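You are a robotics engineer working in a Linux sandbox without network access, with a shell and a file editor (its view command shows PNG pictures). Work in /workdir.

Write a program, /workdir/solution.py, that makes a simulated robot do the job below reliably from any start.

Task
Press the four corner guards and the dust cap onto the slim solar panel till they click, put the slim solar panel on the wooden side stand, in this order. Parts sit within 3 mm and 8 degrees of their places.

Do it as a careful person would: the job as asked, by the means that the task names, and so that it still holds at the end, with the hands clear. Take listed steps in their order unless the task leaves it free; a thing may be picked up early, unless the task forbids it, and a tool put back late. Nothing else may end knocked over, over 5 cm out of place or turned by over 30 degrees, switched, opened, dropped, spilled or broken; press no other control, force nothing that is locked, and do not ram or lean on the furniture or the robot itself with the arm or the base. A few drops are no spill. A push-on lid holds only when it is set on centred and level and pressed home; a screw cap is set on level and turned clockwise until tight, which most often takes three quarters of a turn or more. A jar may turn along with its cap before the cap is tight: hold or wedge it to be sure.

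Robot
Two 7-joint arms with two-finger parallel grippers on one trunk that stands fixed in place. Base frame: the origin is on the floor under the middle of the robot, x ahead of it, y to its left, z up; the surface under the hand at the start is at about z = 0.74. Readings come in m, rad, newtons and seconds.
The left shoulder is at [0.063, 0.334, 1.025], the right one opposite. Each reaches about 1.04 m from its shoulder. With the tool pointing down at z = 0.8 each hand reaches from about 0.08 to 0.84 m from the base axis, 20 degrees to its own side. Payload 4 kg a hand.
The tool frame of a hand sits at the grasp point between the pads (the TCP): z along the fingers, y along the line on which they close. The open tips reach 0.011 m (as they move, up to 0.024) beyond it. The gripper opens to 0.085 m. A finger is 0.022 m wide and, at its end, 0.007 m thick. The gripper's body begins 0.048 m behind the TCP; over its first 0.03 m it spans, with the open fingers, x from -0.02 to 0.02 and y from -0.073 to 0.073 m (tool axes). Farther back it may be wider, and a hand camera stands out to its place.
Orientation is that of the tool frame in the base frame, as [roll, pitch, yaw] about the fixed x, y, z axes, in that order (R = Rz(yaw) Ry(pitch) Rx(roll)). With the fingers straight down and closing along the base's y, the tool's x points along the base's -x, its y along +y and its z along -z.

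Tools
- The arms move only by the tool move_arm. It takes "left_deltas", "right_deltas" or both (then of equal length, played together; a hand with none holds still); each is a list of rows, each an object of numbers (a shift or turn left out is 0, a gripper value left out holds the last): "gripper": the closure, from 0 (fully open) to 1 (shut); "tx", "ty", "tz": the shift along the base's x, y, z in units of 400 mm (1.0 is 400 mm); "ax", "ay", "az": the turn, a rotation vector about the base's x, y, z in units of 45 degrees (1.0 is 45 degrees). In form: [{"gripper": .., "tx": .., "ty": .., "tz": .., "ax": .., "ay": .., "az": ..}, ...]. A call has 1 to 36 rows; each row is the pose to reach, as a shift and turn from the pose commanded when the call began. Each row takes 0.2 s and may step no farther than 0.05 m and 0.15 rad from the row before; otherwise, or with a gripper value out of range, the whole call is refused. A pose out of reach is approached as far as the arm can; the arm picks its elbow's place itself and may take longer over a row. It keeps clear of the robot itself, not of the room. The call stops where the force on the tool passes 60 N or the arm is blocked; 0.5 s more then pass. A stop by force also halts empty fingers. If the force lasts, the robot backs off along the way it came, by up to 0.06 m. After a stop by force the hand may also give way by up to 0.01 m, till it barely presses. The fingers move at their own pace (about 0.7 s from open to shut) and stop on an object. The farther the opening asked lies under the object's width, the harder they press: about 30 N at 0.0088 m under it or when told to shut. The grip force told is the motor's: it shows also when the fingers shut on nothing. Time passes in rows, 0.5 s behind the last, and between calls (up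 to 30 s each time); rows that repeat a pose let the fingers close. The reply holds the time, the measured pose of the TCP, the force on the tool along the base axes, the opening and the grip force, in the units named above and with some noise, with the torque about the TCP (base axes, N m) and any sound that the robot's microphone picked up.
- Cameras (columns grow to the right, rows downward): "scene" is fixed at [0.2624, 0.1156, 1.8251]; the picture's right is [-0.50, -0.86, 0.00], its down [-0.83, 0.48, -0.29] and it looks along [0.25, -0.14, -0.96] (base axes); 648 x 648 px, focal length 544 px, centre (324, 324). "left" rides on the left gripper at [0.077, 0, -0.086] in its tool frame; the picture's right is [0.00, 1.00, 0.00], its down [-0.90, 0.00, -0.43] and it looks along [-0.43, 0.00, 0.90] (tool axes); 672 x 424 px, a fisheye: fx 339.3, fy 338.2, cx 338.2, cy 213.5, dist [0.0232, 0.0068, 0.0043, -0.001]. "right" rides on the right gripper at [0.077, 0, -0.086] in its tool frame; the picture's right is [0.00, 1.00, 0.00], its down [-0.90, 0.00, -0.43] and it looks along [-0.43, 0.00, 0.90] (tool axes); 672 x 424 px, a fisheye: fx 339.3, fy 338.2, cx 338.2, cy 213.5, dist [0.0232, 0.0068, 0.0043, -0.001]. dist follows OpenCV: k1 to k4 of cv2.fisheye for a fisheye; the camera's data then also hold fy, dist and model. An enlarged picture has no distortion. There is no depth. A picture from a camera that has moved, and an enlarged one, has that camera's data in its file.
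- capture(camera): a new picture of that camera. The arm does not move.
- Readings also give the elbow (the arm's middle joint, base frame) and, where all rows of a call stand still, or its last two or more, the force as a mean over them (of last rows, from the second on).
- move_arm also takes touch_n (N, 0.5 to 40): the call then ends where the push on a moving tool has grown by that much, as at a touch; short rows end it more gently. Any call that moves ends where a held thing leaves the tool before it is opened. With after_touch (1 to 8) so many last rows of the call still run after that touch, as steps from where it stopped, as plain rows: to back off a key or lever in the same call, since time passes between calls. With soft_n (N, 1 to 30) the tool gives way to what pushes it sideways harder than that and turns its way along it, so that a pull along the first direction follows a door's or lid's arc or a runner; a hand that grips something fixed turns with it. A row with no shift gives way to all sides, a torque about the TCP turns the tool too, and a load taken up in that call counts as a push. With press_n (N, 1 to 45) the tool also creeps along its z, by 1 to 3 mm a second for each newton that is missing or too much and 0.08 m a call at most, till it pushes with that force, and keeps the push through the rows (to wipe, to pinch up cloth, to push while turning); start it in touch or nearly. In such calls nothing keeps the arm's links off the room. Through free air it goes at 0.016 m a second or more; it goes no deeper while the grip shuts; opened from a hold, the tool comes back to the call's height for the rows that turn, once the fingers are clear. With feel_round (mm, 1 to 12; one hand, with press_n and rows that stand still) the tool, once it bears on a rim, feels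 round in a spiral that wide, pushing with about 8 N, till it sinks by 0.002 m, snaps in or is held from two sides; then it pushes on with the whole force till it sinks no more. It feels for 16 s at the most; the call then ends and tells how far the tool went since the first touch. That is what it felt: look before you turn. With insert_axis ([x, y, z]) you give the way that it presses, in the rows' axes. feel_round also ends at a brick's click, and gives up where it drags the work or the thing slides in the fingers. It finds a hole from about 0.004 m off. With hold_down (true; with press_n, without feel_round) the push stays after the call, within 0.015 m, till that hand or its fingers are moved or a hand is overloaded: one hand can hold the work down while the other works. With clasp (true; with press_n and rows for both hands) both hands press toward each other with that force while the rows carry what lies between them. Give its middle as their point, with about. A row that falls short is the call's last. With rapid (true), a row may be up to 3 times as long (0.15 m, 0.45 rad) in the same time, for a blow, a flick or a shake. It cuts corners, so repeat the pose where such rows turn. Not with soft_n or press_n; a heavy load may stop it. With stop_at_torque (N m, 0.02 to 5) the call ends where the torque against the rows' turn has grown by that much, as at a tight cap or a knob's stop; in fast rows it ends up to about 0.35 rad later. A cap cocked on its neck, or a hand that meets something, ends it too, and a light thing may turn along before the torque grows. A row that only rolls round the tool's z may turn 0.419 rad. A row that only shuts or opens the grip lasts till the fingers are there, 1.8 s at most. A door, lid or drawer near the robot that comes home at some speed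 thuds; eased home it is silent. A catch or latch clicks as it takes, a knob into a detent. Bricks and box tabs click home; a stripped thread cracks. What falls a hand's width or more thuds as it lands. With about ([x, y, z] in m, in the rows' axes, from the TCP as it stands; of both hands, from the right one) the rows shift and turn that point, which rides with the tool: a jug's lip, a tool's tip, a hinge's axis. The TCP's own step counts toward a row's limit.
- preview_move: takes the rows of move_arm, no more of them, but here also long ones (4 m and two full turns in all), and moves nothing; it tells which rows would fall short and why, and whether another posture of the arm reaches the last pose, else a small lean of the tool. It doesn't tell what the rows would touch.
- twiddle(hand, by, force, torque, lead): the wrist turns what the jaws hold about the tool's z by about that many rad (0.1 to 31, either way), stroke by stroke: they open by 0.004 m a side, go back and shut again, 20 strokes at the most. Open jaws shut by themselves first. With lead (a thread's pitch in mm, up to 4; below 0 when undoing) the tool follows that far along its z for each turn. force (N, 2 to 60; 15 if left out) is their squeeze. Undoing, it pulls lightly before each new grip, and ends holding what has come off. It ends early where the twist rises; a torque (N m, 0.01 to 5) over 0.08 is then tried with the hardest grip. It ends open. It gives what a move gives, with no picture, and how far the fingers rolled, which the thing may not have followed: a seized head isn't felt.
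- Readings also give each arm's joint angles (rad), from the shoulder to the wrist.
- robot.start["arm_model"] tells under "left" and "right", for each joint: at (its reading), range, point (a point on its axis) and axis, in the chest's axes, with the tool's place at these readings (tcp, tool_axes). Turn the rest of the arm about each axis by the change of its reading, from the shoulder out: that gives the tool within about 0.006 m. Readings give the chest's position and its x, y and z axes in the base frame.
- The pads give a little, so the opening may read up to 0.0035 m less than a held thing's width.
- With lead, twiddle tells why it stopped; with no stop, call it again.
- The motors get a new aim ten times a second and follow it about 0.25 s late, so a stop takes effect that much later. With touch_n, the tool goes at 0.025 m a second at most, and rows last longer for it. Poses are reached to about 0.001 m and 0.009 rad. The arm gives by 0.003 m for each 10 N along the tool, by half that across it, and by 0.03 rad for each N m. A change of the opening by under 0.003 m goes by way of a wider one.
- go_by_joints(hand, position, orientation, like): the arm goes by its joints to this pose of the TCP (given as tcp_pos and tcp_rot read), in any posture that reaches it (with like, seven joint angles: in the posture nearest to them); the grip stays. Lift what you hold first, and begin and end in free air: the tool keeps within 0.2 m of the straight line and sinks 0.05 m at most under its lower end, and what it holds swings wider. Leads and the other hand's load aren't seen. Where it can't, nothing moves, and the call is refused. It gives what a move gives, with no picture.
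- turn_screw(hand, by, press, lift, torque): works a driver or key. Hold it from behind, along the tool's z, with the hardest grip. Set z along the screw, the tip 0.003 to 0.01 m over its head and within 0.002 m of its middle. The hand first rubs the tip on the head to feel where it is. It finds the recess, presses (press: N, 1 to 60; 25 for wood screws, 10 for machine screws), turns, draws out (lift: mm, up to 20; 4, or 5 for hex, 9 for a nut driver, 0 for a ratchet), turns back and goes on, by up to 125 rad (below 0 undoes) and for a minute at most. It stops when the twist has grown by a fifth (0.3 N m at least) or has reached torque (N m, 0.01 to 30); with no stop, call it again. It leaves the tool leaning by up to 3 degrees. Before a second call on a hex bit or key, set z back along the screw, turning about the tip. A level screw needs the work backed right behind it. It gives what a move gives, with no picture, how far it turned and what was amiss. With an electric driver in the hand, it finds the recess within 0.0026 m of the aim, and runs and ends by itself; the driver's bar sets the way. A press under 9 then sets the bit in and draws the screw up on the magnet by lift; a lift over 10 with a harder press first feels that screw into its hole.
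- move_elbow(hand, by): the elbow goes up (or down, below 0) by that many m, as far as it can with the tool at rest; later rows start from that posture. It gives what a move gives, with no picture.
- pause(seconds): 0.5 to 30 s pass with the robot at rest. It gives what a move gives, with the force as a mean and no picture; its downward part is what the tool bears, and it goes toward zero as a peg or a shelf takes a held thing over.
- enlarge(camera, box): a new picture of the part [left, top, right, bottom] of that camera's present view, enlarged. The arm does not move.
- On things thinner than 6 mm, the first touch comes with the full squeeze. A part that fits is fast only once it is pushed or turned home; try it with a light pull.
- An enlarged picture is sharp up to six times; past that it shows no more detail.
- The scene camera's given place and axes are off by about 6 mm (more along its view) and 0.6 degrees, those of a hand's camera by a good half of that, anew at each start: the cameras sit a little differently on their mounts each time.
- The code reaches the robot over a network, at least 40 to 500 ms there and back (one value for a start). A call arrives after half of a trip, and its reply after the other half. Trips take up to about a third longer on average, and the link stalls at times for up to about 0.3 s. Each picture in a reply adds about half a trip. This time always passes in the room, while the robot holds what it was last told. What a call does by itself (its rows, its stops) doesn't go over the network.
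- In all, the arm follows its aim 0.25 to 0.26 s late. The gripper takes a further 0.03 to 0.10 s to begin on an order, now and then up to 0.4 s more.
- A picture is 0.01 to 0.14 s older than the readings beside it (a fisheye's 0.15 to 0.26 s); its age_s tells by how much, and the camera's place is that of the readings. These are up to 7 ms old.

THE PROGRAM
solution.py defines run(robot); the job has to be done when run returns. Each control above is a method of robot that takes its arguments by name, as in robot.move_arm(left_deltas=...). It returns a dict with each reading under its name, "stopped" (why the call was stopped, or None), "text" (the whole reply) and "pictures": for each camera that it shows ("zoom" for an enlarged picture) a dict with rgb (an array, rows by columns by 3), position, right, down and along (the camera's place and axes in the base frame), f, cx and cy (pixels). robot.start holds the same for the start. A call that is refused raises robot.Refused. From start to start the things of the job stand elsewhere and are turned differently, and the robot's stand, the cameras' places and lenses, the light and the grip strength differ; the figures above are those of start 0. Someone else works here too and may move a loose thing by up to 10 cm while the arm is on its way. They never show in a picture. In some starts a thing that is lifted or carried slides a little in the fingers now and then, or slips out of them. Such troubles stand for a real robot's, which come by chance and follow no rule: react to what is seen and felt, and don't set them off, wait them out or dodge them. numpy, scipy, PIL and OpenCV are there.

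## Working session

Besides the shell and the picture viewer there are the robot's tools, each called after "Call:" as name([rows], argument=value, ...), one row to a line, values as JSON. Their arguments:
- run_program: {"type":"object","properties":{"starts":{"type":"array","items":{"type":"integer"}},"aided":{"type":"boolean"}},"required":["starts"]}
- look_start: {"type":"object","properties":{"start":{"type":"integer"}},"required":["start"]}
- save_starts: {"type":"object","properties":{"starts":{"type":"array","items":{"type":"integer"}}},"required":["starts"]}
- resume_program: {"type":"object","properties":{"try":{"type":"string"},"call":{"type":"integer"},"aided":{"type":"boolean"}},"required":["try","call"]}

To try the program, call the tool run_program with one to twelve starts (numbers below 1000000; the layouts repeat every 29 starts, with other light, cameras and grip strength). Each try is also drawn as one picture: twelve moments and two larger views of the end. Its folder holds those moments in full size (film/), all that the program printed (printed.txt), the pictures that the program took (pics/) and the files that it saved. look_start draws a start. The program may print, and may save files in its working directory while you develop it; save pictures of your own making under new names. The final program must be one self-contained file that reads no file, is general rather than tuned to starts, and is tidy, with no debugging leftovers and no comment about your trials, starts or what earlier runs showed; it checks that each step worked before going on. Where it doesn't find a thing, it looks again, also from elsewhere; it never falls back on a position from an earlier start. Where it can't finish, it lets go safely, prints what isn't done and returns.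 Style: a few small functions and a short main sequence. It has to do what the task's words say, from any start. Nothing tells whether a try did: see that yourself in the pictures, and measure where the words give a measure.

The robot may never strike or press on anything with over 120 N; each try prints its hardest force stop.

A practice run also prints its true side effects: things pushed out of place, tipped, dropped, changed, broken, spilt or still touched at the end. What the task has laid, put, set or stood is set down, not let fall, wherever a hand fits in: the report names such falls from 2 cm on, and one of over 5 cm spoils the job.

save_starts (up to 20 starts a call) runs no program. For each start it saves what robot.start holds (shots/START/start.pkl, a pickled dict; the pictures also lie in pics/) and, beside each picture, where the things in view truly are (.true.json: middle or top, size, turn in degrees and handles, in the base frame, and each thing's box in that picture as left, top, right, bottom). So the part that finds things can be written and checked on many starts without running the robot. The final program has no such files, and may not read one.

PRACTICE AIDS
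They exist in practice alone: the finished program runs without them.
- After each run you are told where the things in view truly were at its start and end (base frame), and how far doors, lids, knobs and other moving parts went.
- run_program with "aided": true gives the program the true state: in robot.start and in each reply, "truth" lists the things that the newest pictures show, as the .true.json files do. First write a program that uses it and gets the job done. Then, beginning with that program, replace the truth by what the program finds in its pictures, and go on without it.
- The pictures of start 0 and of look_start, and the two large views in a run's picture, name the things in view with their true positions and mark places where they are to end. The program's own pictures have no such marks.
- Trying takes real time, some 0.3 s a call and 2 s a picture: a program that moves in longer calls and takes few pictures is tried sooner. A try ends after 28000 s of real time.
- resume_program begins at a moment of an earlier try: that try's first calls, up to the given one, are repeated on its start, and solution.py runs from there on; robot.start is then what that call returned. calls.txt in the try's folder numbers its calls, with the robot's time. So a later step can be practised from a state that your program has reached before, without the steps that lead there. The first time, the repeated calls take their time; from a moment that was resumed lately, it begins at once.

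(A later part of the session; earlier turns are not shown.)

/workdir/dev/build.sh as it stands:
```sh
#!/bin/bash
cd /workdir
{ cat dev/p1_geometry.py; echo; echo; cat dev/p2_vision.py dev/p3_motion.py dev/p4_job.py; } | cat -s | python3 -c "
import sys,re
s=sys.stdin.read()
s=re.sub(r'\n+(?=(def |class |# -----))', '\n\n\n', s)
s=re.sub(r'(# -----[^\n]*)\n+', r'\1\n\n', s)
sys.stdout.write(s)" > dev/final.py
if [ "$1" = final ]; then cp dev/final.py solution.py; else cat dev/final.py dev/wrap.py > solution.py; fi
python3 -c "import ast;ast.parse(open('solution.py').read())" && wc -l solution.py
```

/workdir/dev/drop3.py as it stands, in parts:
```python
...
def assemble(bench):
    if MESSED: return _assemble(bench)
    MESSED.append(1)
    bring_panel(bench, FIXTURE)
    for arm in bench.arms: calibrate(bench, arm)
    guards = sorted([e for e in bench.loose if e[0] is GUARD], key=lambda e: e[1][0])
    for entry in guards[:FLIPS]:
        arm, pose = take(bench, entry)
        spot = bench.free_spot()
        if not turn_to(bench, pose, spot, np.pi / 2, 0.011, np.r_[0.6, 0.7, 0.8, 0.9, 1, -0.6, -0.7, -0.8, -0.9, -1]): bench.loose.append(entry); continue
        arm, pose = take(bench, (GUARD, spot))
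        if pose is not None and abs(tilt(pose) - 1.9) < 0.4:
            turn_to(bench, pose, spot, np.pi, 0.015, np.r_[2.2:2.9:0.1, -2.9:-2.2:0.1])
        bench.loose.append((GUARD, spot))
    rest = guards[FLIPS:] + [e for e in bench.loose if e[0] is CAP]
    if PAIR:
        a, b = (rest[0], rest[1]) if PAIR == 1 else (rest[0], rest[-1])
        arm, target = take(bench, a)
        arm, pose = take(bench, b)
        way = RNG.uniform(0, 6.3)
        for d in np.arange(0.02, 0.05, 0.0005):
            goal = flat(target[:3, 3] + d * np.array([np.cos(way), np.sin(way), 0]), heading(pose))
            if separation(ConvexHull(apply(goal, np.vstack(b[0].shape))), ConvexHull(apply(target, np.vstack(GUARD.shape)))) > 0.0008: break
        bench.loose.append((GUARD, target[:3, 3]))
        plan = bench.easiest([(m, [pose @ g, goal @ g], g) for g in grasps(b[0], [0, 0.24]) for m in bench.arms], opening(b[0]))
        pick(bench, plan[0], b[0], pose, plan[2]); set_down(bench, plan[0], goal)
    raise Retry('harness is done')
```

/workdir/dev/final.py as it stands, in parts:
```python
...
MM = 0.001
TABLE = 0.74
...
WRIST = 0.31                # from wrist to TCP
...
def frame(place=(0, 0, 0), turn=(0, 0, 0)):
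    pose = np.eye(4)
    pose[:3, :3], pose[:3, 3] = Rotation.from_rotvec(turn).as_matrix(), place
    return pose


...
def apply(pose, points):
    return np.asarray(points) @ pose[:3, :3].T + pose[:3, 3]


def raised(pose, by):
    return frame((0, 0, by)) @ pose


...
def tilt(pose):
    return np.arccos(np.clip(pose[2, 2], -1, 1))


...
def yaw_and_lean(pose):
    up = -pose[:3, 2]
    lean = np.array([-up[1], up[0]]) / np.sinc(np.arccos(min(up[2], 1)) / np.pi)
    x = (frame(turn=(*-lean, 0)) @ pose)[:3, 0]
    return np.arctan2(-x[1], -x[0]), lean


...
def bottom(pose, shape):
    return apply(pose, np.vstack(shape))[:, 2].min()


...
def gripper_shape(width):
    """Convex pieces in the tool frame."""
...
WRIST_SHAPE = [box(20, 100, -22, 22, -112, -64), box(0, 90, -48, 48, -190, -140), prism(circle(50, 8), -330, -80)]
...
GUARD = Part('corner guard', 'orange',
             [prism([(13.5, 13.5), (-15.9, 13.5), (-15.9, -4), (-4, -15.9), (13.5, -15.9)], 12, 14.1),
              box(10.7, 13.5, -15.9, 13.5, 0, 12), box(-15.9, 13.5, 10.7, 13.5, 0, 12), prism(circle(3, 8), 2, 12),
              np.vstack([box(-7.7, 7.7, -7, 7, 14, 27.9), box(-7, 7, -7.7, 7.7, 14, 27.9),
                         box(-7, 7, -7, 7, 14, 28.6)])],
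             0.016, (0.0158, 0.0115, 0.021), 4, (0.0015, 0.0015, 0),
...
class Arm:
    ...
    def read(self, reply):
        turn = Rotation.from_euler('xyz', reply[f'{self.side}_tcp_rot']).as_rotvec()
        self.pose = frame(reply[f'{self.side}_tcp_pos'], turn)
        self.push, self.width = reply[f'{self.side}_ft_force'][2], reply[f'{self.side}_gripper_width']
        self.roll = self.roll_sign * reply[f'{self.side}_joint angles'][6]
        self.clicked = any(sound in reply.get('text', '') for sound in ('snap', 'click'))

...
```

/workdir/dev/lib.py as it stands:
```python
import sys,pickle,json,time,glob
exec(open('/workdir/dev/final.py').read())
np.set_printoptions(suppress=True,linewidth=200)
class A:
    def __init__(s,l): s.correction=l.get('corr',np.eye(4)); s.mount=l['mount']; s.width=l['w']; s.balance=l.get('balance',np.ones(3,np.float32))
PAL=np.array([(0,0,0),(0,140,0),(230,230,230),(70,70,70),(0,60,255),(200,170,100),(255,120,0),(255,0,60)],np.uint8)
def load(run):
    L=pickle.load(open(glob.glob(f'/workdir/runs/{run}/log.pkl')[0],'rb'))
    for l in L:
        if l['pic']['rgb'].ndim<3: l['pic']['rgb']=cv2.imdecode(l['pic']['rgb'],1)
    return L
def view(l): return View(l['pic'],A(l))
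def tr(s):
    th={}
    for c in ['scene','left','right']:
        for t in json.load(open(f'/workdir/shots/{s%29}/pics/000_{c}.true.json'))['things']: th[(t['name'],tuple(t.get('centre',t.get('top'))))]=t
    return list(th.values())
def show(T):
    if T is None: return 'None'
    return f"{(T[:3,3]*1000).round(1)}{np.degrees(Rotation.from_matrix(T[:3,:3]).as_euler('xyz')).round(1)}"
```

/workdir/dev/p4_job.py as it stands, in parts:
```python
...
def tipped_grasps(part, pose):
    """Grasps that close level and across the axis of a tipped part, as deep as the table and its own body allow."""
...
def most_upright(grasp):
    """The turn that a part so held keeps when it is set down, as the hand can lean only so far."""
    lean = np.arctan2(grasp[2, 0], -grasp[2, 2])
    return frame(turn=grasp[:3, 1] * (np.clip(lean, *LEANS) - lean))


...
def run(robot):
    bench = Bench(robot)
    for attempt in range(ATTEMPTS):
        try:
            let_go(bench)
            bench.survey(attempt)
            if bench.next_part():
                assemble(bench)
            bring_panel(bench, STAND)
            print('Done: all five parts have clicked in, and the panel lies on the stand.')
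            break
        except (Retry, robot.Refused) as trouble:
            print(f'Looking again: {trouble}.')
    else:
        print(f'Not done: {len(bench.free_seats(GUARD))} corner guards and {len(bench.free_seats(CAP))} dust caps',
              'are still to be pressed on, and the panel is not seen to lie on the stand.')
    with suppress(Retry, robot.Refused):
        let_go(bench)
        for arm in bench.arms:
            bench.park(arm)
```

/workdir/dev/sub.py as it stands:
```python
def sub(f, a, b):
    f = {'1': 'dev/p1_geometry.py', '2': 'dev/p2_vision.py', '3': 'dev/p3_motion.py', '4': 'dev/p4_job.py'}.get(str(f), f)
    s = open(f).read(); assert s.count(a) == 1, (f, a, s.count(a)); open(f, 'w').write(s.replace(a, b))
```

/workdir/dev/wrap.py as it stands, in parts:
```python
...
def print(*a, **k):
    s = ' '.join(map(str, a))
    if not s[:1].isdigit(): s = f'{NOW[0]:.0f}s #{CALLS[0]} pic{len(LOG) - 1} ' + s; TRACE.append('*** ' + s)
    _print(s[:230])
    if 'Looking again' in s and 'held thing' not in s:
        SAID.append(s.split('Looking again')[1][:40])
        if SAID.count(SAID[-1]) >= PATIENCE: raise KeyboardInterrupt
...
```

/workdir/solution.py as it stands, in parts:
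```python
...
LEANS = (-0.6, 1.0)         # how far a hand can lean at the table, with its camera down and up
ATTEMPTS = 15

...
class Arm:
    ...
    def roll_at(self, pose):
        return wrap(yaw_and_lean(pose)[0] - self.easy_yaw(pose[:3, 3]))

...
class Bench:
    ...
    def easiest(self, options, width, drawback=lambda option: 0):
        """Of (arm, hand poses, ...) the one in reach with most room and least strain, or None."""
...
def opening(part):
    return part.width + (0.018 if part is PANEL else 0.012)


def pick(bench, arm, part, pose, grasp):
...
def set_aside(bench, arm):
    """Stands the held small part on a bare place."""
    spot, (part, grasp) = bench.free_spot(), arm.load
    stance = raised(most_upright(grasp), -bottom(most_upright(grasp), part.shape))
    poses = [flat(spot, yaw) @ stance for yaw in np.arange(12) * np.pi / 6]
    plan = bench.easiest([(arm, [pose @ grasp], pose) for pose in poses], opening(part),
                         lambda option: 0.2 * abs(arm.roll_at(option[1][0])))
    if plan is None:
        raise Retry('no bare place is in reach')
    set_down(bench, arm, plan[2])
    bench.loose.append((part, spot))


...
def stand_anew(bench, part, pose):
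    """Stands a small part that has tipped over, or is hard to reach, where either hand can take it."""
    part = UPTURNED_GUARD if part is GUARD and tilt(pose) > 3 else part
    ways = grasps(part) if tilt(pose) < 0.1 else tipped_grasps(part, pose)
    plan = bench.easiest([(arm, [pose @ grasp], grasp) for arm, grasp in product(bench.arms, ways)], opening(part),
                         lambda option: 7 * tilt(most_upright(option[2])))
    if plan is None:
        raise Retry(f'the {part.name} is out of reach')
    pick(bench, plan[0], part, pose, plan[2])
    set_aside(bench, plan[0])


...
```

```bash
cd /workdir && f(){ grep -v fit_panel runs/$1/trace.txt | grep -v ' pattern' | awk -v a=$2 -v b=$3 '($1+0>=a && $1+0<=b)' | cut -c1-175; echo; }; f 027_start0 614 690; grep -h -E 'picked|TILT|set_aside' runs/027_start0/trace.txt runs/027_start2/trace.txt runs/027_start12/trace.txt | grep -A2 'TILT corner guard (11' | grep -v '^--' | cut -c1-150 | grep -E 'picked|set_aside' | sed -e 's/corner guard//' | paste - - | awk '$1+0>330' | cut -c1-230; sed -n '/ 331s/,+3p;/^33[0-3]s/p' runs/027_start0/trace.txt | cut -c1-250
```

```text
614s #315    mv l 12 [442.  133.  852.1] [179.8  -0.2 -80.3] F [-0.3, -0.5, 0.5] w 0.0407 0.2 q [-0.0, 0.6, -0.7, 1.8, 0.5, 0.9, 0.4]  
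614s #316   look 44 f 953
614s #316 find_upright corner guard [436.5  77.5 740. ][  0.    0.  152.5] 1.416 tilt 0 low 740.0
616s #317    mv l 4 [453.1  65.1 831.7] [179.7  -0.4 -80.2] F [0.3, -0.1, 1.1] w 0.0851 0.1 q   
616s #318   look 45 f 1037
616s #318 find_tumbled corner guard [428.   82.6 758. ][-113.3   -0.5 -118. ] 0.185 tilt 113 low 739.8
616s #318 TILT corner guard (113, [428.0, 83.0, 758.0])
620s #319    mv l 14 [ 419.5  448.2 1078.5] [179.8  -0.3  -1.2] F [0.7, -0.5, 0.7] w 0.0851 0.0 q [-0.7, 0.2, -0.4, 1.6, 0.1, 1.4, 0.3]  
624s #320    mv r 17 [460.1  66.1 834.4] [-179.9   10.1  -28. ] F [0.1, 0.1, 0.8] w 0.028 0.3 q [0.9, 0.9, 0.4, 1.3, -0.5, 1.2, -0.9]  
625s #321    mv r 3 [460.   65.4 788.7] [179.9  10.2 -28.1] F [-1.0, 0.8, 0.2] w 0.028 0.1 q   
627s #322    mv r 5 [456.5  66.9 767. ] [179.9  10.2 -28.1] F [-0.6, -0.6, 0.3] w 0.028 0.0 q   
628s #323    mv r 2 [456.5  66.9 767. ] [179.9  10.2 -28.1] F [-0.5, -1.0, 0.5] w 0.0159 29.2 q   
630s #324    mv r 5 [455.1  67.5 838. ] [179.9  10.1 -28. ] F [-0.1, 0.3, 0.1] w 0.0159 30.5 q   
630s #324 picked right corner guard [428.   82.6 758. ][-113.3   -0.5 -118. ] grasp [  0.2 -21.5  26.3][ -0.  -76.9 -89.4]
634s #325    mv r 11 [422.7  88.4 853.1] [179.5 -57.5 -29.1] F [0.7, 0.6, 0.5] w 0.0159 29.7 q [1.6, 1.1, 0.6, 1.4, 0.5, 1.1, -2.1]  
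635s #326    mv r 3 [423.3  88.3 797.5] [179.6 -57.5 -29.2] F [0.3, -0.5, 1.0] w 0.0159 29.5 q   
637s #327    mv r 7 [423.   87.9 783.6] [179.6 -57.5 -29.1] F [0.1, -0.2, 1.4] w 0.0159 29.7 q [1.6, 1.2, 0.6, 1.4, 0.5, 1.0, -2.2] stopped in row 7 (right hand): the force on
638s #328    mv r 2 [423.   87.8 783.6] [179.6 -57.5 -29.1] F [0.4, -0.4, 0.4] w 0.0259 0.1 q   
640s #329    mv r 4 [423.3  88.1 831.6] [179.5 -57.4 -29. ] F [0.5, 0.2, -1.0] w 0.0259 0.0 q   
640s #329 set_aside right [423.3  88.1 831.6][179.5 -57.4 -29. ]
645s #330    mv r 22 [ 419.7 -448.9 1078.8] [ 179.7    0.1 -132.1] F [1.1, 0.3, 0.0] w 0.0259 0.0 q [0.6, 0.3, 1.2, 1.6, -0.3, 1.5, -1.7]  
648s #331    mv l 12 [442.5 130.7 853.4] [179.8  -0.4 -80.4] F [0.1, -0.6, -0.1] w 0.0399 0.1 q [0.0, 0.6, -0.7, 1.8, 0.5, 0.9, 0.5]  
648s #332   look 46 f 970
648s #332 find_upright corner guard [444.8  70.8 740. ][  0.    0.  146.3] 1.427 tilt 0 low 740.0
650s #333    mv l 4 [454.   62.7 832.3] [179.8  -0.5 -80.4] F [-0.4, 0.2, 1.7] w 0.0853 0.1 q   
650s #334   look 47 f 1053
650s #334 find_tumbled corner guard [437.1  76.7 758.8][-112.8   -0.4 -124. ] 0.168 tilt 113 low 740.8
650s #334 TILT corner guard (113, [437.0, 77.0, 759.0])
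654s #335    mv l 14 [ 419.4  448.2 1078.2] [179.9  -0.4  -3.1] F [-0.3, 0.0, -0.2] w 0.0853 0.1 q [-0.6, 0.2, -0.3, 1.6, 0.1, 1.4, 0.3]  
658s #336    mv r 17 [462.   59.5 832.9] [179.8  -1.8 -34.1] F [0.2, -0.4, 0.2] w 0.028 0.0 q [1.1, 0.8, 0.5, 1.4, -0.4, 1.0, -1.1]  
659s #337    mv r 3 [462.4  60.  790.3] [179.8  -1.8 -34.2] F [-1.1, -0.3, 0.4] w 0.028 0.1 q   
660s #338    mv r 1 [462.1  59.8 791.6] [179.8  -1.8 -34.1] F [0.1, 0.7, 0.4] w 0.028 0.1 q   
660s #339    mv r 1 [463.1  59.3 791.8] [179.8  -1.8 -34.1] F [0.1, 0.2, -0.6] w 0.028 0.1 q   
661s #340    mv r 1 [461.6  59.2 791.4] [179.8  -1.8 -34.1] F [-0.5, -0.2, 0.3] w 0.028 0.1 q   
662s #341    mv r 1 [461.9  59.4 790.9] [179.8  -1.8 -34.1] F [-0.2, 0.3, -0.1] w 0.028 0.0 q   
664s #342    mv r 5 [463.4  58.9 769.1] [179.8  -1.8 -34.1] F [-0.4, 0.5, -0.1] w 0.028 0.0 q   
665s #343    mv r 2 [463.4  59.  769.1] [179.8  -1.8 -34.1] F [-0.2, 0.0, -0.3] w 0.0158 30.0 q   
667s #344    mv r 5 [463.   59.3 838.7] [179.8  -1.8 -34.1] F [-0.4, 0.8, -0.1] w 0.0158 30.0 q   
667s #344 picked right corner guard [437.1  76.7 758.8][-112.8   -0.4 -124. ] grasp [  0.2 -21.9  25. ][  0.  -65.4 -89.6]
670s #345    mv r 10 [427.9  85.5 852.9] [179.6 -57.1 -29.3] F [0.1, -0.3, -0.3] w 0.0158 30.1 q [1.7, 1.1, 0.6, 1.4, 0.5, 1.0, -2.1]  
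672s #346    mv r 3 [427.1  85.2 797.8] [179.7 -57.1 -29.4] F [-0.1, 0.5, -0.4] w 0.0158 29.8 q   
672s #347    mv r 1 [427.6  86.1 797.9] [179.6 -57.1 -29.3] F [-0.3, -0.2, 0.8] w 0.0158 29.1 q   
673s #348    mv r 1 [428.5  85.2 796.7] [179.6 -57.1 -29.3] F [0.1, -0.7, 0.2] w 0.0158 29.9 q   
674s #349    mv r 1 [428.4  85.3 796.8] [179.6 -57.1 -29.3] F [-0.4, -0.3, -0.3] w 0.0158 29.8 q   
676s #350    mv r 7 [428.   85.7 784. ] [179.6 -57.1 -29.3] F [0.6, 0.6, -0.1] w 0.0158 29.7 q [1.6, 1.2, 0.6, 1.4, 0.5, 1.0, -2.2] stopped in row 7 (right hand): the force on
677s #351    mv r 2 [428.1  85.7 784.2] [179.6 -57.1 -29.3] F [-0.4, -0.4, 0.2] w 0.026 0.1 q   
679s #352    mv r 4 [428.2  85.1 832.7] [179.6 -57.1 -29.3] F [0.7, 0.7, 0.7] w 0.026 0.0 q   
679s #352 set_aside right [428.2  85.1 832.7][179.6 -57.1 -29.3]
684s #353    mv r 22 [ 420.  -450.1 1080.7] [-179.9    0.1 -131.9] F [-0.4, -0.2, 0.4] w 0.026 0.1 q [0.6, 0.3, 1.2, 1.6, -0.3, 1.5, -1.7]  
687s #354    mv l 12 [440.8 131.7 851.6] [179.9  -0.4 -80.6] F [-0.2, 0.1, -0.2] w 0.0402 0.1 q [0.1, 0.6, -0.6, 1.8, 0.5, 0.8, 0.5]  
687s #355   look 48 f 964
687s #355 find_upright corner guard [439.5  76.3 740. ][  0.    0.  143.8] 1.414 tilt 0 low 740.0
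689s #356    mv l 4 [453.6  63.8 831.3] [179.8  -0.5 -80.5] F [0.6, -0.3, 0.0] w 0.0847 0.1 q   
689s #357   look 49 f 1046
689s #357 find_tumbled corner guard [432.   82.7 759. ][-112.4   -0.3 -126.7] 0.175 tilt 112 low 741.1
689s #357 TILT corner guard (112, [432.0, 83.0, 759.0])

518s #261 picked right  [433.4 101.5 758.5][177.9  67.  177.7] grasp [-24.1   0.4  27.2][  0.  -88.3 179.1]	530s #267 set_aside right [416.   99.9 831.5][179.3 -57.   -0.3]
630s #324 picked right  [428.   82.6 758. ][-113.3   -0.5 -118. ] grasp [  0.2 -21.5  26.3][ -0.  -76.9 -89.4]	640s #329 set_aside right [423.3  88.1 831.6][179.5 -57.4 -29. ]
667s #344 picked right  [437.1  76.7 758.8][-112.8   -0.4 -124. ] grasp [  0.2 -21.9  25. ][  0.  -65.4 -89.6]	679s #352 set_aside right [428.2  85.1 832.7][179.6 -57.1 -29.3]
706s #367 picked right  [432.   82.7 759. ][-112.4   -0.3 -126.7] grasp [  0.1 -21.9  25. ][  0.  -65.4 -89.7]	719s #376 set_aside right [427.3  85.4 832.4][179.6 -57.2 -29.3]
743s #388 picked right  [430.9  82.9 757.1][-113.7   -0.8 -119.4] grasp [  0.3 -21.9  25. ][  0.  -65.4 -89.2]	754s #394 set_aside right [427.3  85.7 832.5][179.9 -57.1 -29.1]
779s #407 picked right  [429.5  84.2 758.1][-113.2   -0.3 -119.3] grasp [  0.1 -21.5  26.3][  0.  -76.9 -89.6]	789s #412 set_aside right [423.3  88.7 831.2][179.9 -57.1 -29.5]
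813s #424 picked right  [436.6  78.6 757.6][-113.7   -0.7 -117.8] grasp [  0.3 -21.9  25. ][  0.  -65.4 -89.3]	824s #430 set_aside right [425.7  86.6 832.2][179.2 -57.1 -28.7]
847s #441 picked right  [430.   83.8 758.7][-113.    -0.5 -122.8] grasp [  0.2 -21.9  25. ][ -0.  -65.4 -89.5]	858s #448 set_aside right [426.3  85.7 831.5][179.8 -57.2 -29.3]
882s #459 picked right  [430.1  83.8 758.3][-113.2    0.  -123. ] grasp [ -0.  -21.9  25. ][  0.  -65.4 -90. ]	893s #466 set_aside right [427.4  84.8 831.4][179.5 -57.3 -29.5]
918s #479 picked right  [429.4  82.8 757.6][-113.4   -0.3 -120.8] grasp [  0.1 -21.5  26.3][ -0.  -76.9 -89.6]	929s #485 set_aside right [423.4  88.5 831.3][179.3 -57.2 -29.1]
1025s #512 picked right  [432.4  82.3 758.8][-112.6   -0.5 -123.2] grasp [  0.2 -21.9  25. ][ -0.  -65.4 -89.5]	1035s #518 set_aside right [402.6  -0.1 832.4][179.8 -57.2 -29.2]
1057s #531 picked left  [408.3  -2.1 758.6][-112.6   -0.9 -128.8] grasp [  0.4 -22.1  27.2][  0.  -88.3 -89. ]	1069s #538 set_aside left [397.    7.9 832.1][-179.6  -57.4 -119.3]
1163s #600 picked left  [397.1  -4.7 758.5][178.8  67.   56.8] grasp [-24.4   0.2  35.2][180.  -68.8  -0.5]	1174s #607 set_aside left [409.5  20.  832.2][-179.6  -57.7 -120.7]
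573s #275 picked left  [384.5  34.1 757.5][-113.6   -0.8 -119.1] grasp [  0.4 -24.1  27.2][ -0.  -88.3 -89.2]	585s #282 set_aside left [377.4  44.  832. ][ 179.9  -57.3 -118.9]
678s #343 picked left  [382.9  34.  757.8][-113.4   -0.6 -115.7] grasp [  0.3 -24.1  27.2][  0.  -88.3 -89.3]	692s #351 set_aside left [377.7  42.6 832.4][-179.7  -57.4 -119.4]
791s #421 picked left  [373.5  31.2 758.5][178.   67.4  58.9] grasp [-24.4   0.4  35.2][180.  -68.8  -0.9]	803s #428 set_aside left [382.6  55.1 831.9][-179.6  -57.5 -121.3]
736s #364 picked right  [450.1  67.  757.5][-179.7   66.6  149.4] grasp [-21.9  -0.1  25. ][   0.   -65.4 -179.9]	750s #373 set_aside right [446.8  66.2 831.5][179.9 -57.4 -29.9]
776s #385 picked right  [447.5  64.9 756.8][-178.6   66.4  159.2] grasp [-21.9  -0.2  25. ][   0.   -65.4 -179.4]	790s #393 set_aside right [448.4  63.9 831.8][179.8 -57.3 -29.1]
817s #406 picked right  [450.3  65.3 757.3][-179.1   66.5  151.4] grasp [-21.9  -0.2  25. ][   0.   -65.4 -179.6]	828s #412 set_aside right [447.9  65.5 832.7][179.4 -57.1 -29.2]
857s #426 picked right  [450.4  67.  757.8][-179.5   66.8  153. ] grasp [-21.9  -0.1  25. ][   0.   -65.4 -179.8]	869s #433 set_aside right [446.6  67.2 833.2][179.7 -57.3 -29.5]
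896s #446 picked right  [451.2  66.2 757.7][-179.9   66.7  152.1] grasp [-21.9  -0.   25. ][   0.   -65.4 -179.9]	908s #453 set_aside right [447.4  67.7 831.2][179.9 -57.4 -29.8]
936s #466 picked right  [450.7  65.6 757.4][-179.2   66.5  153.4] grasp [-21.9  -0.1  25. ][   0.   -65.4 -179.6]	949s #474 set_aside right [448.9  64.7 831.2][179.7 -57.1 -29.3]
975s #486 picked right  [449.9  65.  757.6][-179.7   66.7  151.1] grasp [-21.9  -0.   25. ][   0.   -65.4 -179.9]	987s #493 set_aside right [445.7  64.3 832.6][179.7 -57.1 -29.6]
1016s #507 picked right  [448.1  64.5 758. ][-180.    66.7  153.6] grasp [-21.9  -0.   25. ][   0.   -65.4 -180. ]	1028s #514 set_aside right [447.8  64.1 830.8][179.9 -57.1 -29.9]
1055s #527 picked right  [453.1  62.5 756.7][-178.6   66.3  157.1] grasp [-21.9  -0.2  25. ][   0.   -65.4 -179.4]	1066s #533 set_aside right [447.7  68.1 832.4][179.8 -57.2 -29.2]
1096s #548 picked right  [451.6  64.6 758. ][179.7  66.8 159. ] grasp [-21.9   0.   25. ][  0.  -65.4 179.9]	1110s #557 set_aside right [447.7  64.1 831.9][179.6 -57.2 -30. ]
1182s #584 picked right  [450.1  65.1 757.3][-179.1   67.   151.1] grasp [-21.9  -0.1  25. ][   0.   -65.4 -179.6]	1194s #591 set_aside right [449.3 -28.3 832.8][179.6 -57.2 -29.3]
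1262s #626 picked left  [389.3  58.  757.3][-112.8   -0.4 -118.6] grasp [  0.2 -24.1  27.2][  0.  -88.3 -89.5]	1277s #635 set_aside left [380.5  70.1 832.3][-179.8  -56.9 -120. ]
1352s #685 picked left  [452.  -30.  758.8][-179.8   67.5  150.5] grasp [-21.9  -0.   25. ][   0.   -65.4 -179.9]	1368s #694 set_aside left [441.7 -14.3 832.9][-179.2  -57.    29.1]
1390s #706 picked right  [444.8 -19.  758.7][-179.    67.2 -139.4] grasp [-21.9  -0.2  25. ][   0.   -65.4 -179.6]	1405s #714 set_aside right [443.1 -24.7 831. ][179.4 -57.1 -28.9]
1434s #728 picked left  [446.7 -26.4 758.5][179.7  67.1 156.2] grasp [-21.9   0.   25. ][  0.  -65.4 179.9]	1448s #736 set_aside left [443.6 -14.5 831.1][-179.5  -57.4   29.1]
1471s #748 picked right  [448.3 -13.1 759.2][ 179.1   66.9 -146.4] grasp [-21.9   0.1  25. ][  0.  -65.4 179.6]	1486s #757 set_aside right [441.7 -25.4 832. ][179.5 -56.9 -30.1]
1515s #771 picked left  [446.7 -27.4 758.8][-179.6   67.4  152.9] grasp [-21.9  -0.1  25. ][   0.   -65.4 -179.8]	1531s #780 set_aside left [442.  -14.2 832. ][179.9 -57.1  29.6]
1556s #794 picked right  [445.6 -13.6 759. ][ 178.3   66.9 -148.7] grasp [-21.9   0.3  25. ][  0.  -65.4 179.3]	1569s #801 set_aside right [443.8 -24.3 833. ][179.3 -56.9 -30.3]
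1598s #815 picked left  [445.8 -26.4 757.9][-179.2   67.1  151.1] grasp [-21.9  -0.1  25. ][   0.   -65.4 -179.7]	1614s #824 set_aside left [442.2 -14.9 833.7][-179.6  -57.1   29.5]
1638s #837 picked right  [445.3 -14.8 758.4][ 178.4   66.6 -147.4] grasp [-21.9   0.3  25. ][  0.  -65.4 179.3]	1651s #844 set_aside right [444.3 -24.8 834.2][179.6 -57.  -30.6]
1679s #857 picked left  [446.  -25.3 758.8][179.9  67.3 154.5] grasp [-21.9   0.   25. ][  0.  -65.4 180. ]	1694s #866 set_aside left [441.9 -16.5 832.8][-179.6  -57.5   29.4]
1718s #879 picked right  [444.7 -13.1 759.3][-179.8   67.2 -149.8] grasp [-21.9  -0.   25. ][   0.   -65.4 -179.9]	1734s #888 set_aside right [441.4 -23.7 832.6][179.1 -57.2 -29.3]
1762s #902 picked left  [445.4 -26.4 758.7][179.7  67.4 150.7] grasp [-21.9   0.   25. ][  0.  -65.4 179.9]	1778s #911 set_aside left [444.3 -15.6 833.1][-179.8  -57.5   29.6]
1884s #939 picked right  [447.  -14.2 757.5][-179.5   66.8 -147.5] grasp [-21.9  -0.1  25. ][   0.   -65.4 -179.8]	1898s #947 set_aside right [399.3  25.9 831.9][179.1 -57.  -29.1]
1922s #961 picked left  [401.1  24.2 758.4][179.8  67.3 156.6] grasp [-24.1   0.   27.2][  0.  -88.3 179.9]	1938s #970 set_aside left [392.6  35.  831.6][-179.2  -57.2 -121.2]
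330s #159    mv l 1 [810.8 276.4 789.3] [-179.5  -14.5  -60.2] F [-1.2, 1.3, 15.0] w 0.0188 29.9 q   
331s #160    mv l 1 [810.9 276.4 789.2] [-179.9  -14.3  -60. ] F [-0.2, 1.4, 17.0] w 0.0188 30.2 q   
331s #161    mv l 1 [810.9 276.4 789.1] [-179.8  -14.4  -60. ] F [-1.4, 2.3, 22.1] w 0.0188 29.5 q   
*** 331s #161 pic24 Looking again: the left arm stopped short: None.
333s #162    mv l 4 [805.2 274.6 818.6] [179.8 -12.7 -60. ] F [-0.8, 0.8, -0.6] w 0.0188 29.9 q   
333s #162    mv l 4 [805.2 274.6 818.6] [179.8 -12.7 -60. ] F [-0.8, 0.8, -0.6] w 0.0188 29.9 q   
*** 333s #162 pic24 Looking again: the left arm stopped short: None.
334s #163    mv l 2 [804.9 275.  839.7] [179.8 -12.8 -60. ] F [-1.0, 0.0, -0.1] w 0.0188 29.4 q   
```

```bash
cd /workdir && cat > dev/t28.py <<'E'
exec(open('/workdir/dev/lib.py').read())
def P(xyz,e): return frame(np.array(xyz)*MM, Rotation.from_euler('xyz',e,degrees=True).as_rotvec())
for pose in (P((430,83.8,758.7),(-113,-.5,-122.8)), P((450.4,67,757.8),(-179.5,66.8,153))):
    for g in tipped_grasps(GUARD,pose):
        h=pose@g
        print(show(g), 'res',round(np.degrees(tilt(most_upright(g)))), 'lean',np.degrees(yaw_and_lean(h)[1]).round(), 'low',round((bottom(h,gripper_shape(.016)+WRIST_SHAPE)-TABLE)*1000,1), 'stretch',[round(norm(apply(raised(h,.04),(0,0,-WRIST))-(0.063,s*.334,1.025)),3) for s in (1,-1)])
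    print()
E
python3 dev/t28.py; grep survey runs/027_start0/trace.txt runs/027_start12/trace.txt
```

```text
[  0.2 -21.9  25. ][ 0.  65.4 90.5] res 80 lean [-1. -1.] low 4.7 stretch [np.float64(0.476), np.float64(0.568)]
[  0.2 -21.5  26.3][-0.  76.9 90.5] res 69 lean [5. 8.] low 2.6 stretch [np.float64(0.537), np.float64(0.582)]
[  0.2 -24.1  27.2][-0.  88.3 90.5] res 57 lean [12. 18.] low 3.8 stretch [np.float64(0.596), np.float64(0.6)]
[  0.2 -23.7  31.2][-180.    80.2  -89.5] res 46 lean [18. 27.] low 2.1 stretch [np.float64(0.651), np.float64(0.622)]
[  0.2 -24.4  35.2][180.   68.8 -89.5] res 34 lean [24. 37.] low 2.5 stretch [np.float64(0.702), np.float64(0.646)]
[  0.2 -24.4  35.2][180.  -68.8  90.5] res 11 lean [24. 37.] low 2.5 stretch [np.float64(0.702), np.float64(0.646)]
[  0.2 -23.7  31.2][180.  -80.2  90.5] res 23 lean [18. 27.] low 2.1 stretch [np.float64(0.651), np.float64(0.622)]
[  0.2 -24.1  27.2][ -0.  -88.3 -89.5] res 34 lean [12. 18.] low 3.8 stretch [np.float64(0.596), np.float64(0.6)]
[  0.2 -21.5  26.3][ -0.  -76.9 -89.5] res 46 lean [5. 8.] low 2.6 stretch [np.float64(0.537), np.float64(0.582)]
[  0.2 -21.9  25. ][  0.  -65.4 -89.5] res 57 lean [-1. -1.] low 4.7 stretch [np.float64(0.476), np.float64(0.568)]

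[-21.9  -0.1  25. ][-0.  65.4  0.2] res 80 lean [-1. -1.] low 3.7 stretch [np.float64(0.503), np.float64(0.572)]
[-21.5  -0.1  26.3][ 0.  76.9  0.2] res 69 lean [5. 9.] low 1.5 stretch [np.float64(0.564), np.float64(0.595)]
[-24.1  -0.1  27.2][-0.  88.3  0.2] res 57 lean [10. 19.] low 2.8 stretch [np.float64(0.622), np.float64(0.62)]
[-25.7  -0.1  31.2][-180.    80.2 -179.8] res 46 lean [15. 29.] low 3.0 stretch [np.float64(0.678), np.float64(0.649)]
[-24.4  -0.1  35.2][-180.    68.8 -179.8] res 34 lean [21. 39.] low 1.5 stretch [np.float64(0.728), np.float64(0.678)]
[-24.4  -0.1  35.2][180.  -68.8   0.2] res 11 lean [21. 39.] low 1.5 stretch [np.float64(0.728), np.float64(0.678)]
[-25.7  -0.1  31.2][180.  -80.2   0.2] res 23 lean [15. 29.] low 3.0 stretch [np.float64(0.678), np.float64(0.649)]
[-24.1  -0.1  27.2][   0.   -88.3 -179.8] res 34 lean [10. 19.] low 2.8 stretch [np.float64(0.622), np.float64(0.62)]
[-21.5  -0.1  26.3][   0.   -76.9 -179.8] res 46 lean [5. 9.] low 1.5 stretch [np.float64(0.564), np.float64(0.595)]
[-21.9  -0.1  25. ][   0.   -65.4 -179.8] res 57 lean [-1. -1.] low 3.7 stretch [np.float64(0.503), np.float64(0.572)]

runs/027_start0/trace.txt:17s #10 survey [('cor', [385.0, -35.0]), ('cor', [434.0, 207.0]), ('cor', [451.0, 119.0]), ('cor', [808.0, 247.0]), ('dus', [450.0, -126.0])]
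runs/027_start0/trace.txt:375s #180 survey [('cor', [359.0, 42.0]), ('cor', [442.0, 20.0]), ('cor', [457.0, -49.0]), ('cor', [817.0, 250.0]), ('dus', [381.0, -111.0])]
runs/027_start0/trace.txt:960s #495 survey [('cor', [441.0, 77.0]), ('cor', [457.0, -50.0]), ('dus', [381.0, -111.0])]
runs/027_start12/trace.txt:23s #10 survey [('cor', [340.0, -154.0]), ('cor', [373.0, -251.0]), ('cor', [650.0, 53.0]), ('cor', [684.0, 238.0]), ('dus', [409.0, -84.0])]
runs/027_start12/trace.txt:397s #194 survey [('cor', [363.0, 178.0]), ('cor', [361.0, -3.0]), ('cor', [440.0, -1.0]), ('cor', [689.0, 246.0])]
runs/027_start12/trace.txt:497s #219 survey [('cor', [362.0, 177.0]), ('cor', [361.0, -4.0]), ('cor', [440.0, -1.0]), ('cor', [694.0, 228.0]), ('dus', [698.0, 300.0])]
runs/027_start12/trace.txt:1142s #567 survey [('cor', [361.0, -4.0]), ('cor', [459.0, 59.0]), ('dus', [698.0, 300.0])]
runs/027_start12/trace.txt:1812s #921 survey [('cor', [456.0, -11.0]), ('dus', [697.0, 299.0])]
```

```bash
cd /workdir && python3 - <<'E'
exec(open('dev/sub.py').read())
sub(4, '''    """Stands the held small part on a bare place."""''', '''    """Stands the held small part on a bare place. If it has to stay tipped, its top is kept from facing away."""''')
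sub(4, "lambda option: 0.2 * abs(arm.roll_at(option[1][0])))", "lambda option: 0.2 * abs(arm.roll_at(option[1][0])) + 6 * max(0, option[2][0, 2]) ** 2)")
sub(4, '''    plan = bench.easiest([(arm, [pose @ grasp], grasp) for arm, grasp in product(bench.arms, ways)], opening(part),
                         lambda option: 7 * tilt(most_upright(option[2])))
''', '''    options = [(arm, [pose @ grasp], grasp, tilt(most_upright(grasp))) for arm, grasp in product(bench.arms, ways)]
    plan = bench.easiest(options, opening(part), lambda option: 6 * option[3] + 2 * (option[3] > TOPPLES))
''')
sub(1, "ATTEMPTS = 15", "TOPPLES = 0.62              # a small part that is let go at a greater tilt falls over\nATTEMPTS = 15")
sub('dev/drop3.py', "        pick(bench, plan[0], b[0], pose, plan[2]); set_down", "        if plan and goal[0, 3] < 0.72: pick(bench, plan[0], b[0], pose, plan[2]); set_down")
E
dev/build.sh; cat dev/drop3.py >> solution.py; echo "FLIPS, PAIR = 3, 2" >> solution.py
```

```text
1158 solution.py
```

Call:
run_program(starts=[0,12,17,20])

```text
start 0: the program ran to its end; ended at 390 s after 265 calls; force stops 0; side effects: none; picture: runs/028_start0/film.png
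truly, at the start (base frame, m): corner guard middle [0.451, 0.119, 0.754], turned 29.0 degrees; corner guard middle [0.811, 0.245, 0.754], turned -11.0 degrees; corner guard middle [0.435, 0.209, 0.754], turned 117.0 degrees; corner guard middle [0.377, -0.033, 0.754], turned 56.0 degrees; dust cap middle [0.442, -0.124, 0.748], turned 173.0 degrees; slim solar panel middle [0.609, 0.047, 0.757], turned 58.0 degrees; wooden side stand top [0.518, -0.347, 0.764], turned -90.0 degrees; black plug middle [0.654, 0.544, 0.746], turned -90.0 degrees; leaflet middle [0.866, -0.111, 0.873], turned -88.0 degrees
truly, at the end (base frame, m): corner guard middle [0.538, -0.218, 0.784], turned -1.0 degrees; corner guard middle [0.502, -0.476, 0.784], turned 180.0 degrees; corner guard middle [0.502, -0.218, 0.784], turned 90.0 degrees; corner guard middle [0.538, -0.476, 0.784], turned -90.0 degrees; dust cap middle [0.52, -0.259, 0.791], turned 174.0 degrees; slim solar panel middle [0.52, -0.347, 0.777], turned 90.0 degrees; wooden side stand top [0.518, -0.347, 0.764], turned -90.0 degrees; spring plunger middle [0.418, -0.597, 0.773], turned -90.0 degrees; spring plunger middle [0.468, -0.597, 0.773], turned -90.0 degrees; spring plunger middle [0.518, -0.597, 0.773], turned -90.0 degrees; spring plunger middle [0.568, -0.597, 0.773], turned -90.0 degrees; plunger holder middle [0.518, -0.597, 0.748], turned -90.0 degrees; spring plunger middle [0.618, -0.597, 0.773], turned -90.0 degrees; black plug middle [0.654, 0.544, 0.746], turned -90.0 degrees; union nut middle [0.403, -0.746, 0.747], turned 90.0 degrees
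106s #52 pic14 Looking again: the fingers missed the corner guard.
385s #262 pic40 Done: all five parts have clicked in, and the panel lies on the stand.

start 12: the program ran to its end; ended at 1064 s after 575 calls; force stops 0; side effects: none; picture: runs/028_start12/film.png
truly, at the start (base frame, m): corner guard middle [0.652, 0.055, 0.754], turned 74.0 degrees; corner guard middle [0.69, 0.24, 0.754], turned -91.0 degrees; corner guard middle [0.37, -0.247, 0.754], turned -146.0 degrees; corner guard middle [0.339, -0.15, 0.754], turned -174.0 degrees; dust cap middle [0.408, -0.081, 0.748], turned 44.0 degrees; slim solar panel middle [0.479, 0.184, 0.753], turned -131.0 degrees; wooden side stand top [0.518, -0.347, 0.764], turned -90.0 degrees; black plug middle [0.654, 0.544, 0.746], turned -90.0 degrees
truly, at the end (base frame, m): corner guard middle [0.499, -0.22, 0.784], turned 90.0 degrees; corner guard middle [0.536, -0.477, 0.784], turned -91.0 degrees; corner guard middle [0.501, -0.477, 0.784], turned 180.0 degrees; corner guard middle [0.535, -0.219, 0.784], turned 0.0 degrees; dust cap middle [0.518, -0.436, 0.791], turned 43.0 degrees; slim solar panel middle [0.518, -0.348, 0.777], turned -90.0 degrees; wooden side stand top [0.518, -0.347, 0.764], turned -90.0 degrees; spring plunger middle [0.418, -0.597, 0.773], turned -90.0 degrees; spring plunger middle [0.468, -0.597, 0.773], turned -90.0 degrees; spring plunger middle [0.518, -0.597, 0.773], turned -90.0 degrees; spring plunger middle [0.568, -0.597, 0.773], turned -90.0 degrees; plunger holder middle [0.518, -0.597, 0.748], turned -90.0 degrees; spring plunger middle [0.618, -0.597, 0.773], turned -90.0 degrees; black plug middle [0.654, 0.544, 0.746], turned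 -90.0 degrees; union nut middle [0.403, -0.746, 0.747], turned 90.0 degrees
144s #68 TILT corner guard (112, [433.0, 3.0, 759.0])
221s #109 TILT corner guard (112, [355.0, -5.0, 759.0])
290s #146 TILT corner guard (112, [368.0, 190.0, 757.0])
366s #184 pic24 Looking again: harness is done.
417s #203 TILT corner guard False
459s #209 pull_apart left [674.4 251.6 750.8][  0.    0.  148.2] [701.4 234.9 750.8][  0.    0.  -31.8]
466s #213 TILT corner guard (180, [364.0, 179.0, 769.0])
504s #234 TILT corner guard (120, [403.0, 64.0, 761.0])
580s #282 TILT corner guard (179, [440.0, -1.0, 768.0])
618s #299 TILT corner guard (113, [426.0, 57.0, 758.0])
652s #318 TILT corner guard (112, [414.0, 49.0, 758.0])
685s #336 TILT corner guard (112, [412.0, 52.0, 758.0])
773s #392 TILT corner guard (179, [363.0, -3.0, 768.0])
810s #413 TILT corner guard (112, [422.0, 78.0, 758.0])
886s #461 pic57 Looking again: no loose corner guard is in sight.
1058s #572 pic73 Done: all five parts have clicked in, and the panel lies on the stand.

start 17: the program ran to its end; ended at 724 s after 427 calls; force stops 0; side effects: none; picture: runs/028_start17/film.png
truly, at the start (base frame, m): corner guard middle [0.493, 0.11, 0.754], turned -11.0 degrees; corner guard middle [0.579, 0.271, 0.754], turned 90.0 degrees; corner guard middle [0.796, 0.16, 0.754], turned -3.0 degrees; corner guard middle [0.398, -0.116, 0.754], turned -18.0 degrees; dust cap middle [0.407, 0.146, 0.748], turned 17.0 degrees; slim solar panel middle [0.584, 0.006, 0.757], turned -16.0 degrees; wooden side stand top [0.568, -0.297, 0.764], turned -90.0 degrees; leaflet middle [0.879, -0.111, 0.873], turned -98.0 degrees; spring plunger middle [0.518, -0.547, 0.773], turned -90.0 degrees; spring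 plunger middle [0.468, -0.547, 0.773], turned -90.0 degrees; spring plunger middle [0.568, -0.547, 0.773], turned -90.0 degrees
truly, at the end (base frame, m): corner guard middle [0.554, -0.17, 0.784], turned 90.0 degrees; corner guard middle [0.589, -0.17, 0.784], turned 0.0 degrees; corner guard middle [0.589, -0.427, 0.784], turned -90.0 degrees; corner guard middle [0.553, -0.427, 0.784], turned -180.0 degrees; dust cap middle [0.571, -0.387, 0.791], turned 18.0 degrees; slim solar panel middle [0.571, -0.299, 0.777], turned -90.0 degrees; wooden side stand top [0.568, -0.297, 0.764], turned -90.0 degrees; spring plunger middle [0.468, -0.547, 0.773], turned -90.0 degrees; spring plunger middle [0.518, -0.547, 0.773], turned -90.0 degrees; spring plunger middle [0.568, -0.547, 0.773], turned -90.0 degrees; plunger holder middle [0.568, -0.547, 0.748], turned -90.0 degrees; spring plunger middle [0.618, -0.547, 0.773], turned -90.0 degrees; spring plunger middle [0.668, -0.547, 0.773], turned -90.0 degrees; union nut middle [0.453, -0.696, 0.747], turned 90.0 degrees
134s #64 TILT corner guard (113, [459.0, -53.0, 758.0])
184s #90 pic17 Looking again: the right arm stopped short: stopped in row 3 (right hand): the held thing left the tool; the commanded pose is now the measured one.
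293s #157 TILT corner guard (102, [386.0, 92.0, 756.0])
320s #173 TILT corner guard (48, [487.0, 115.0, 741.0])
361s #196 pic32 Looking again: the left arm stopped short: stopped in row 1 (left hand): the held thing left the tool; the commanded pose is now the measured one.
437s #226 pic39 Looking again: the fingers missed the corner guard.
561s #307 TILT corner guard (179, [456.0, -59.0, 769.0])
594s #328 TILT corner guard (112, [398.0, 9.0, 758.0])
719s #424 pic65 Done: all five parts have clicked in, and the panel lies on the stand.

start 20: the program ran to its end; ended at 790 s after 499 calls; force stops 0; side effects: none; picture: runs/028_start20/film.png
truly, at the start (base frame, m): corner guard middle [0.498, -0.004, 0.754], turned 12.0 degrees; corner guard middle [0.691, 0.196, 0.754], turned 91.0 degrees; corner guard middle [0.51, -0.063, 0.754], turned -162.0 degrees; corner guard middle [0.477, 0.091, 0.754], turned -33.0 degrees; dust cap middle [0.844, 0.048, 0.748], turned 110.0 degrees; slim solar panel middle [0.658, -0.052, 0.777], turned -90.0 degrees; wooden side stand top [0.618, -0.397, 0.764], turned -90.0 degrees
truly, at the end (base frame, m): corner guard middle [0.599, -0.527, 0.784], turned -180.0 degrees; corner guard middle [0.634, -0.27, 0.784], turned -1.0 degrees; corner guard middle [0.599, -0.27, 0.784], turned 89.0 degrees; corner guard middle [0.635, -0.527, 0.784], turned -89.0 degrees; dust cap middle [0.617, -0.486, 0.791], turned -159.0 degrees; slim solar panel middle [0.617, -0.398, 0.777], turned -90.0 degrees; wooden side stand top [0.618, -0.397, 0.764], turned -90.0 degrees; spring plunger middle [0.518, -0.647, 0.773], turned -90.0 degrees; spring plunger middle [0.568, -0.647, 0.773], turned -90.0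 degrees; spring plunger middle [0.618, -0.647, 0.773], turned -90.0 degrees; plunger holder middle [0.618, -0.647, 0.748], turned -90.0 degrees; spring plunger middle [0.668, -0.647, 0.773], turned -90.0 degrees
108s #52 TILT corner guard (113, [464.0, -146.0, 758.0])
167s #88 TILT corner guard (112, [545.0, 59.0, 759.0])
230s #126 TILT corner guard (112, [531.0, 134.0, 758.0])
263s #146 pic22 Looking again: harness is done.
354s #201 TILT corner guard (178, [538.0, 135.0, 768.0])
382s #219 TILT corner guard (179, [544.0, 56.0, 769.0])
418s #239 TILT corner guard (112, [453.0, 16.0, 758.0])
488s #287 TILT corner guard (120, [480.0, -72.0, 760.0])
562s #343 TILT corner guard (180, [462.0, -140.0, 768.0])
593s #364 TILT corner guard (120, [445.0, 17.0, 761.0])
786s #496 pic60 Done: all five parts have clicked in, and the panel lies on the stand.
```

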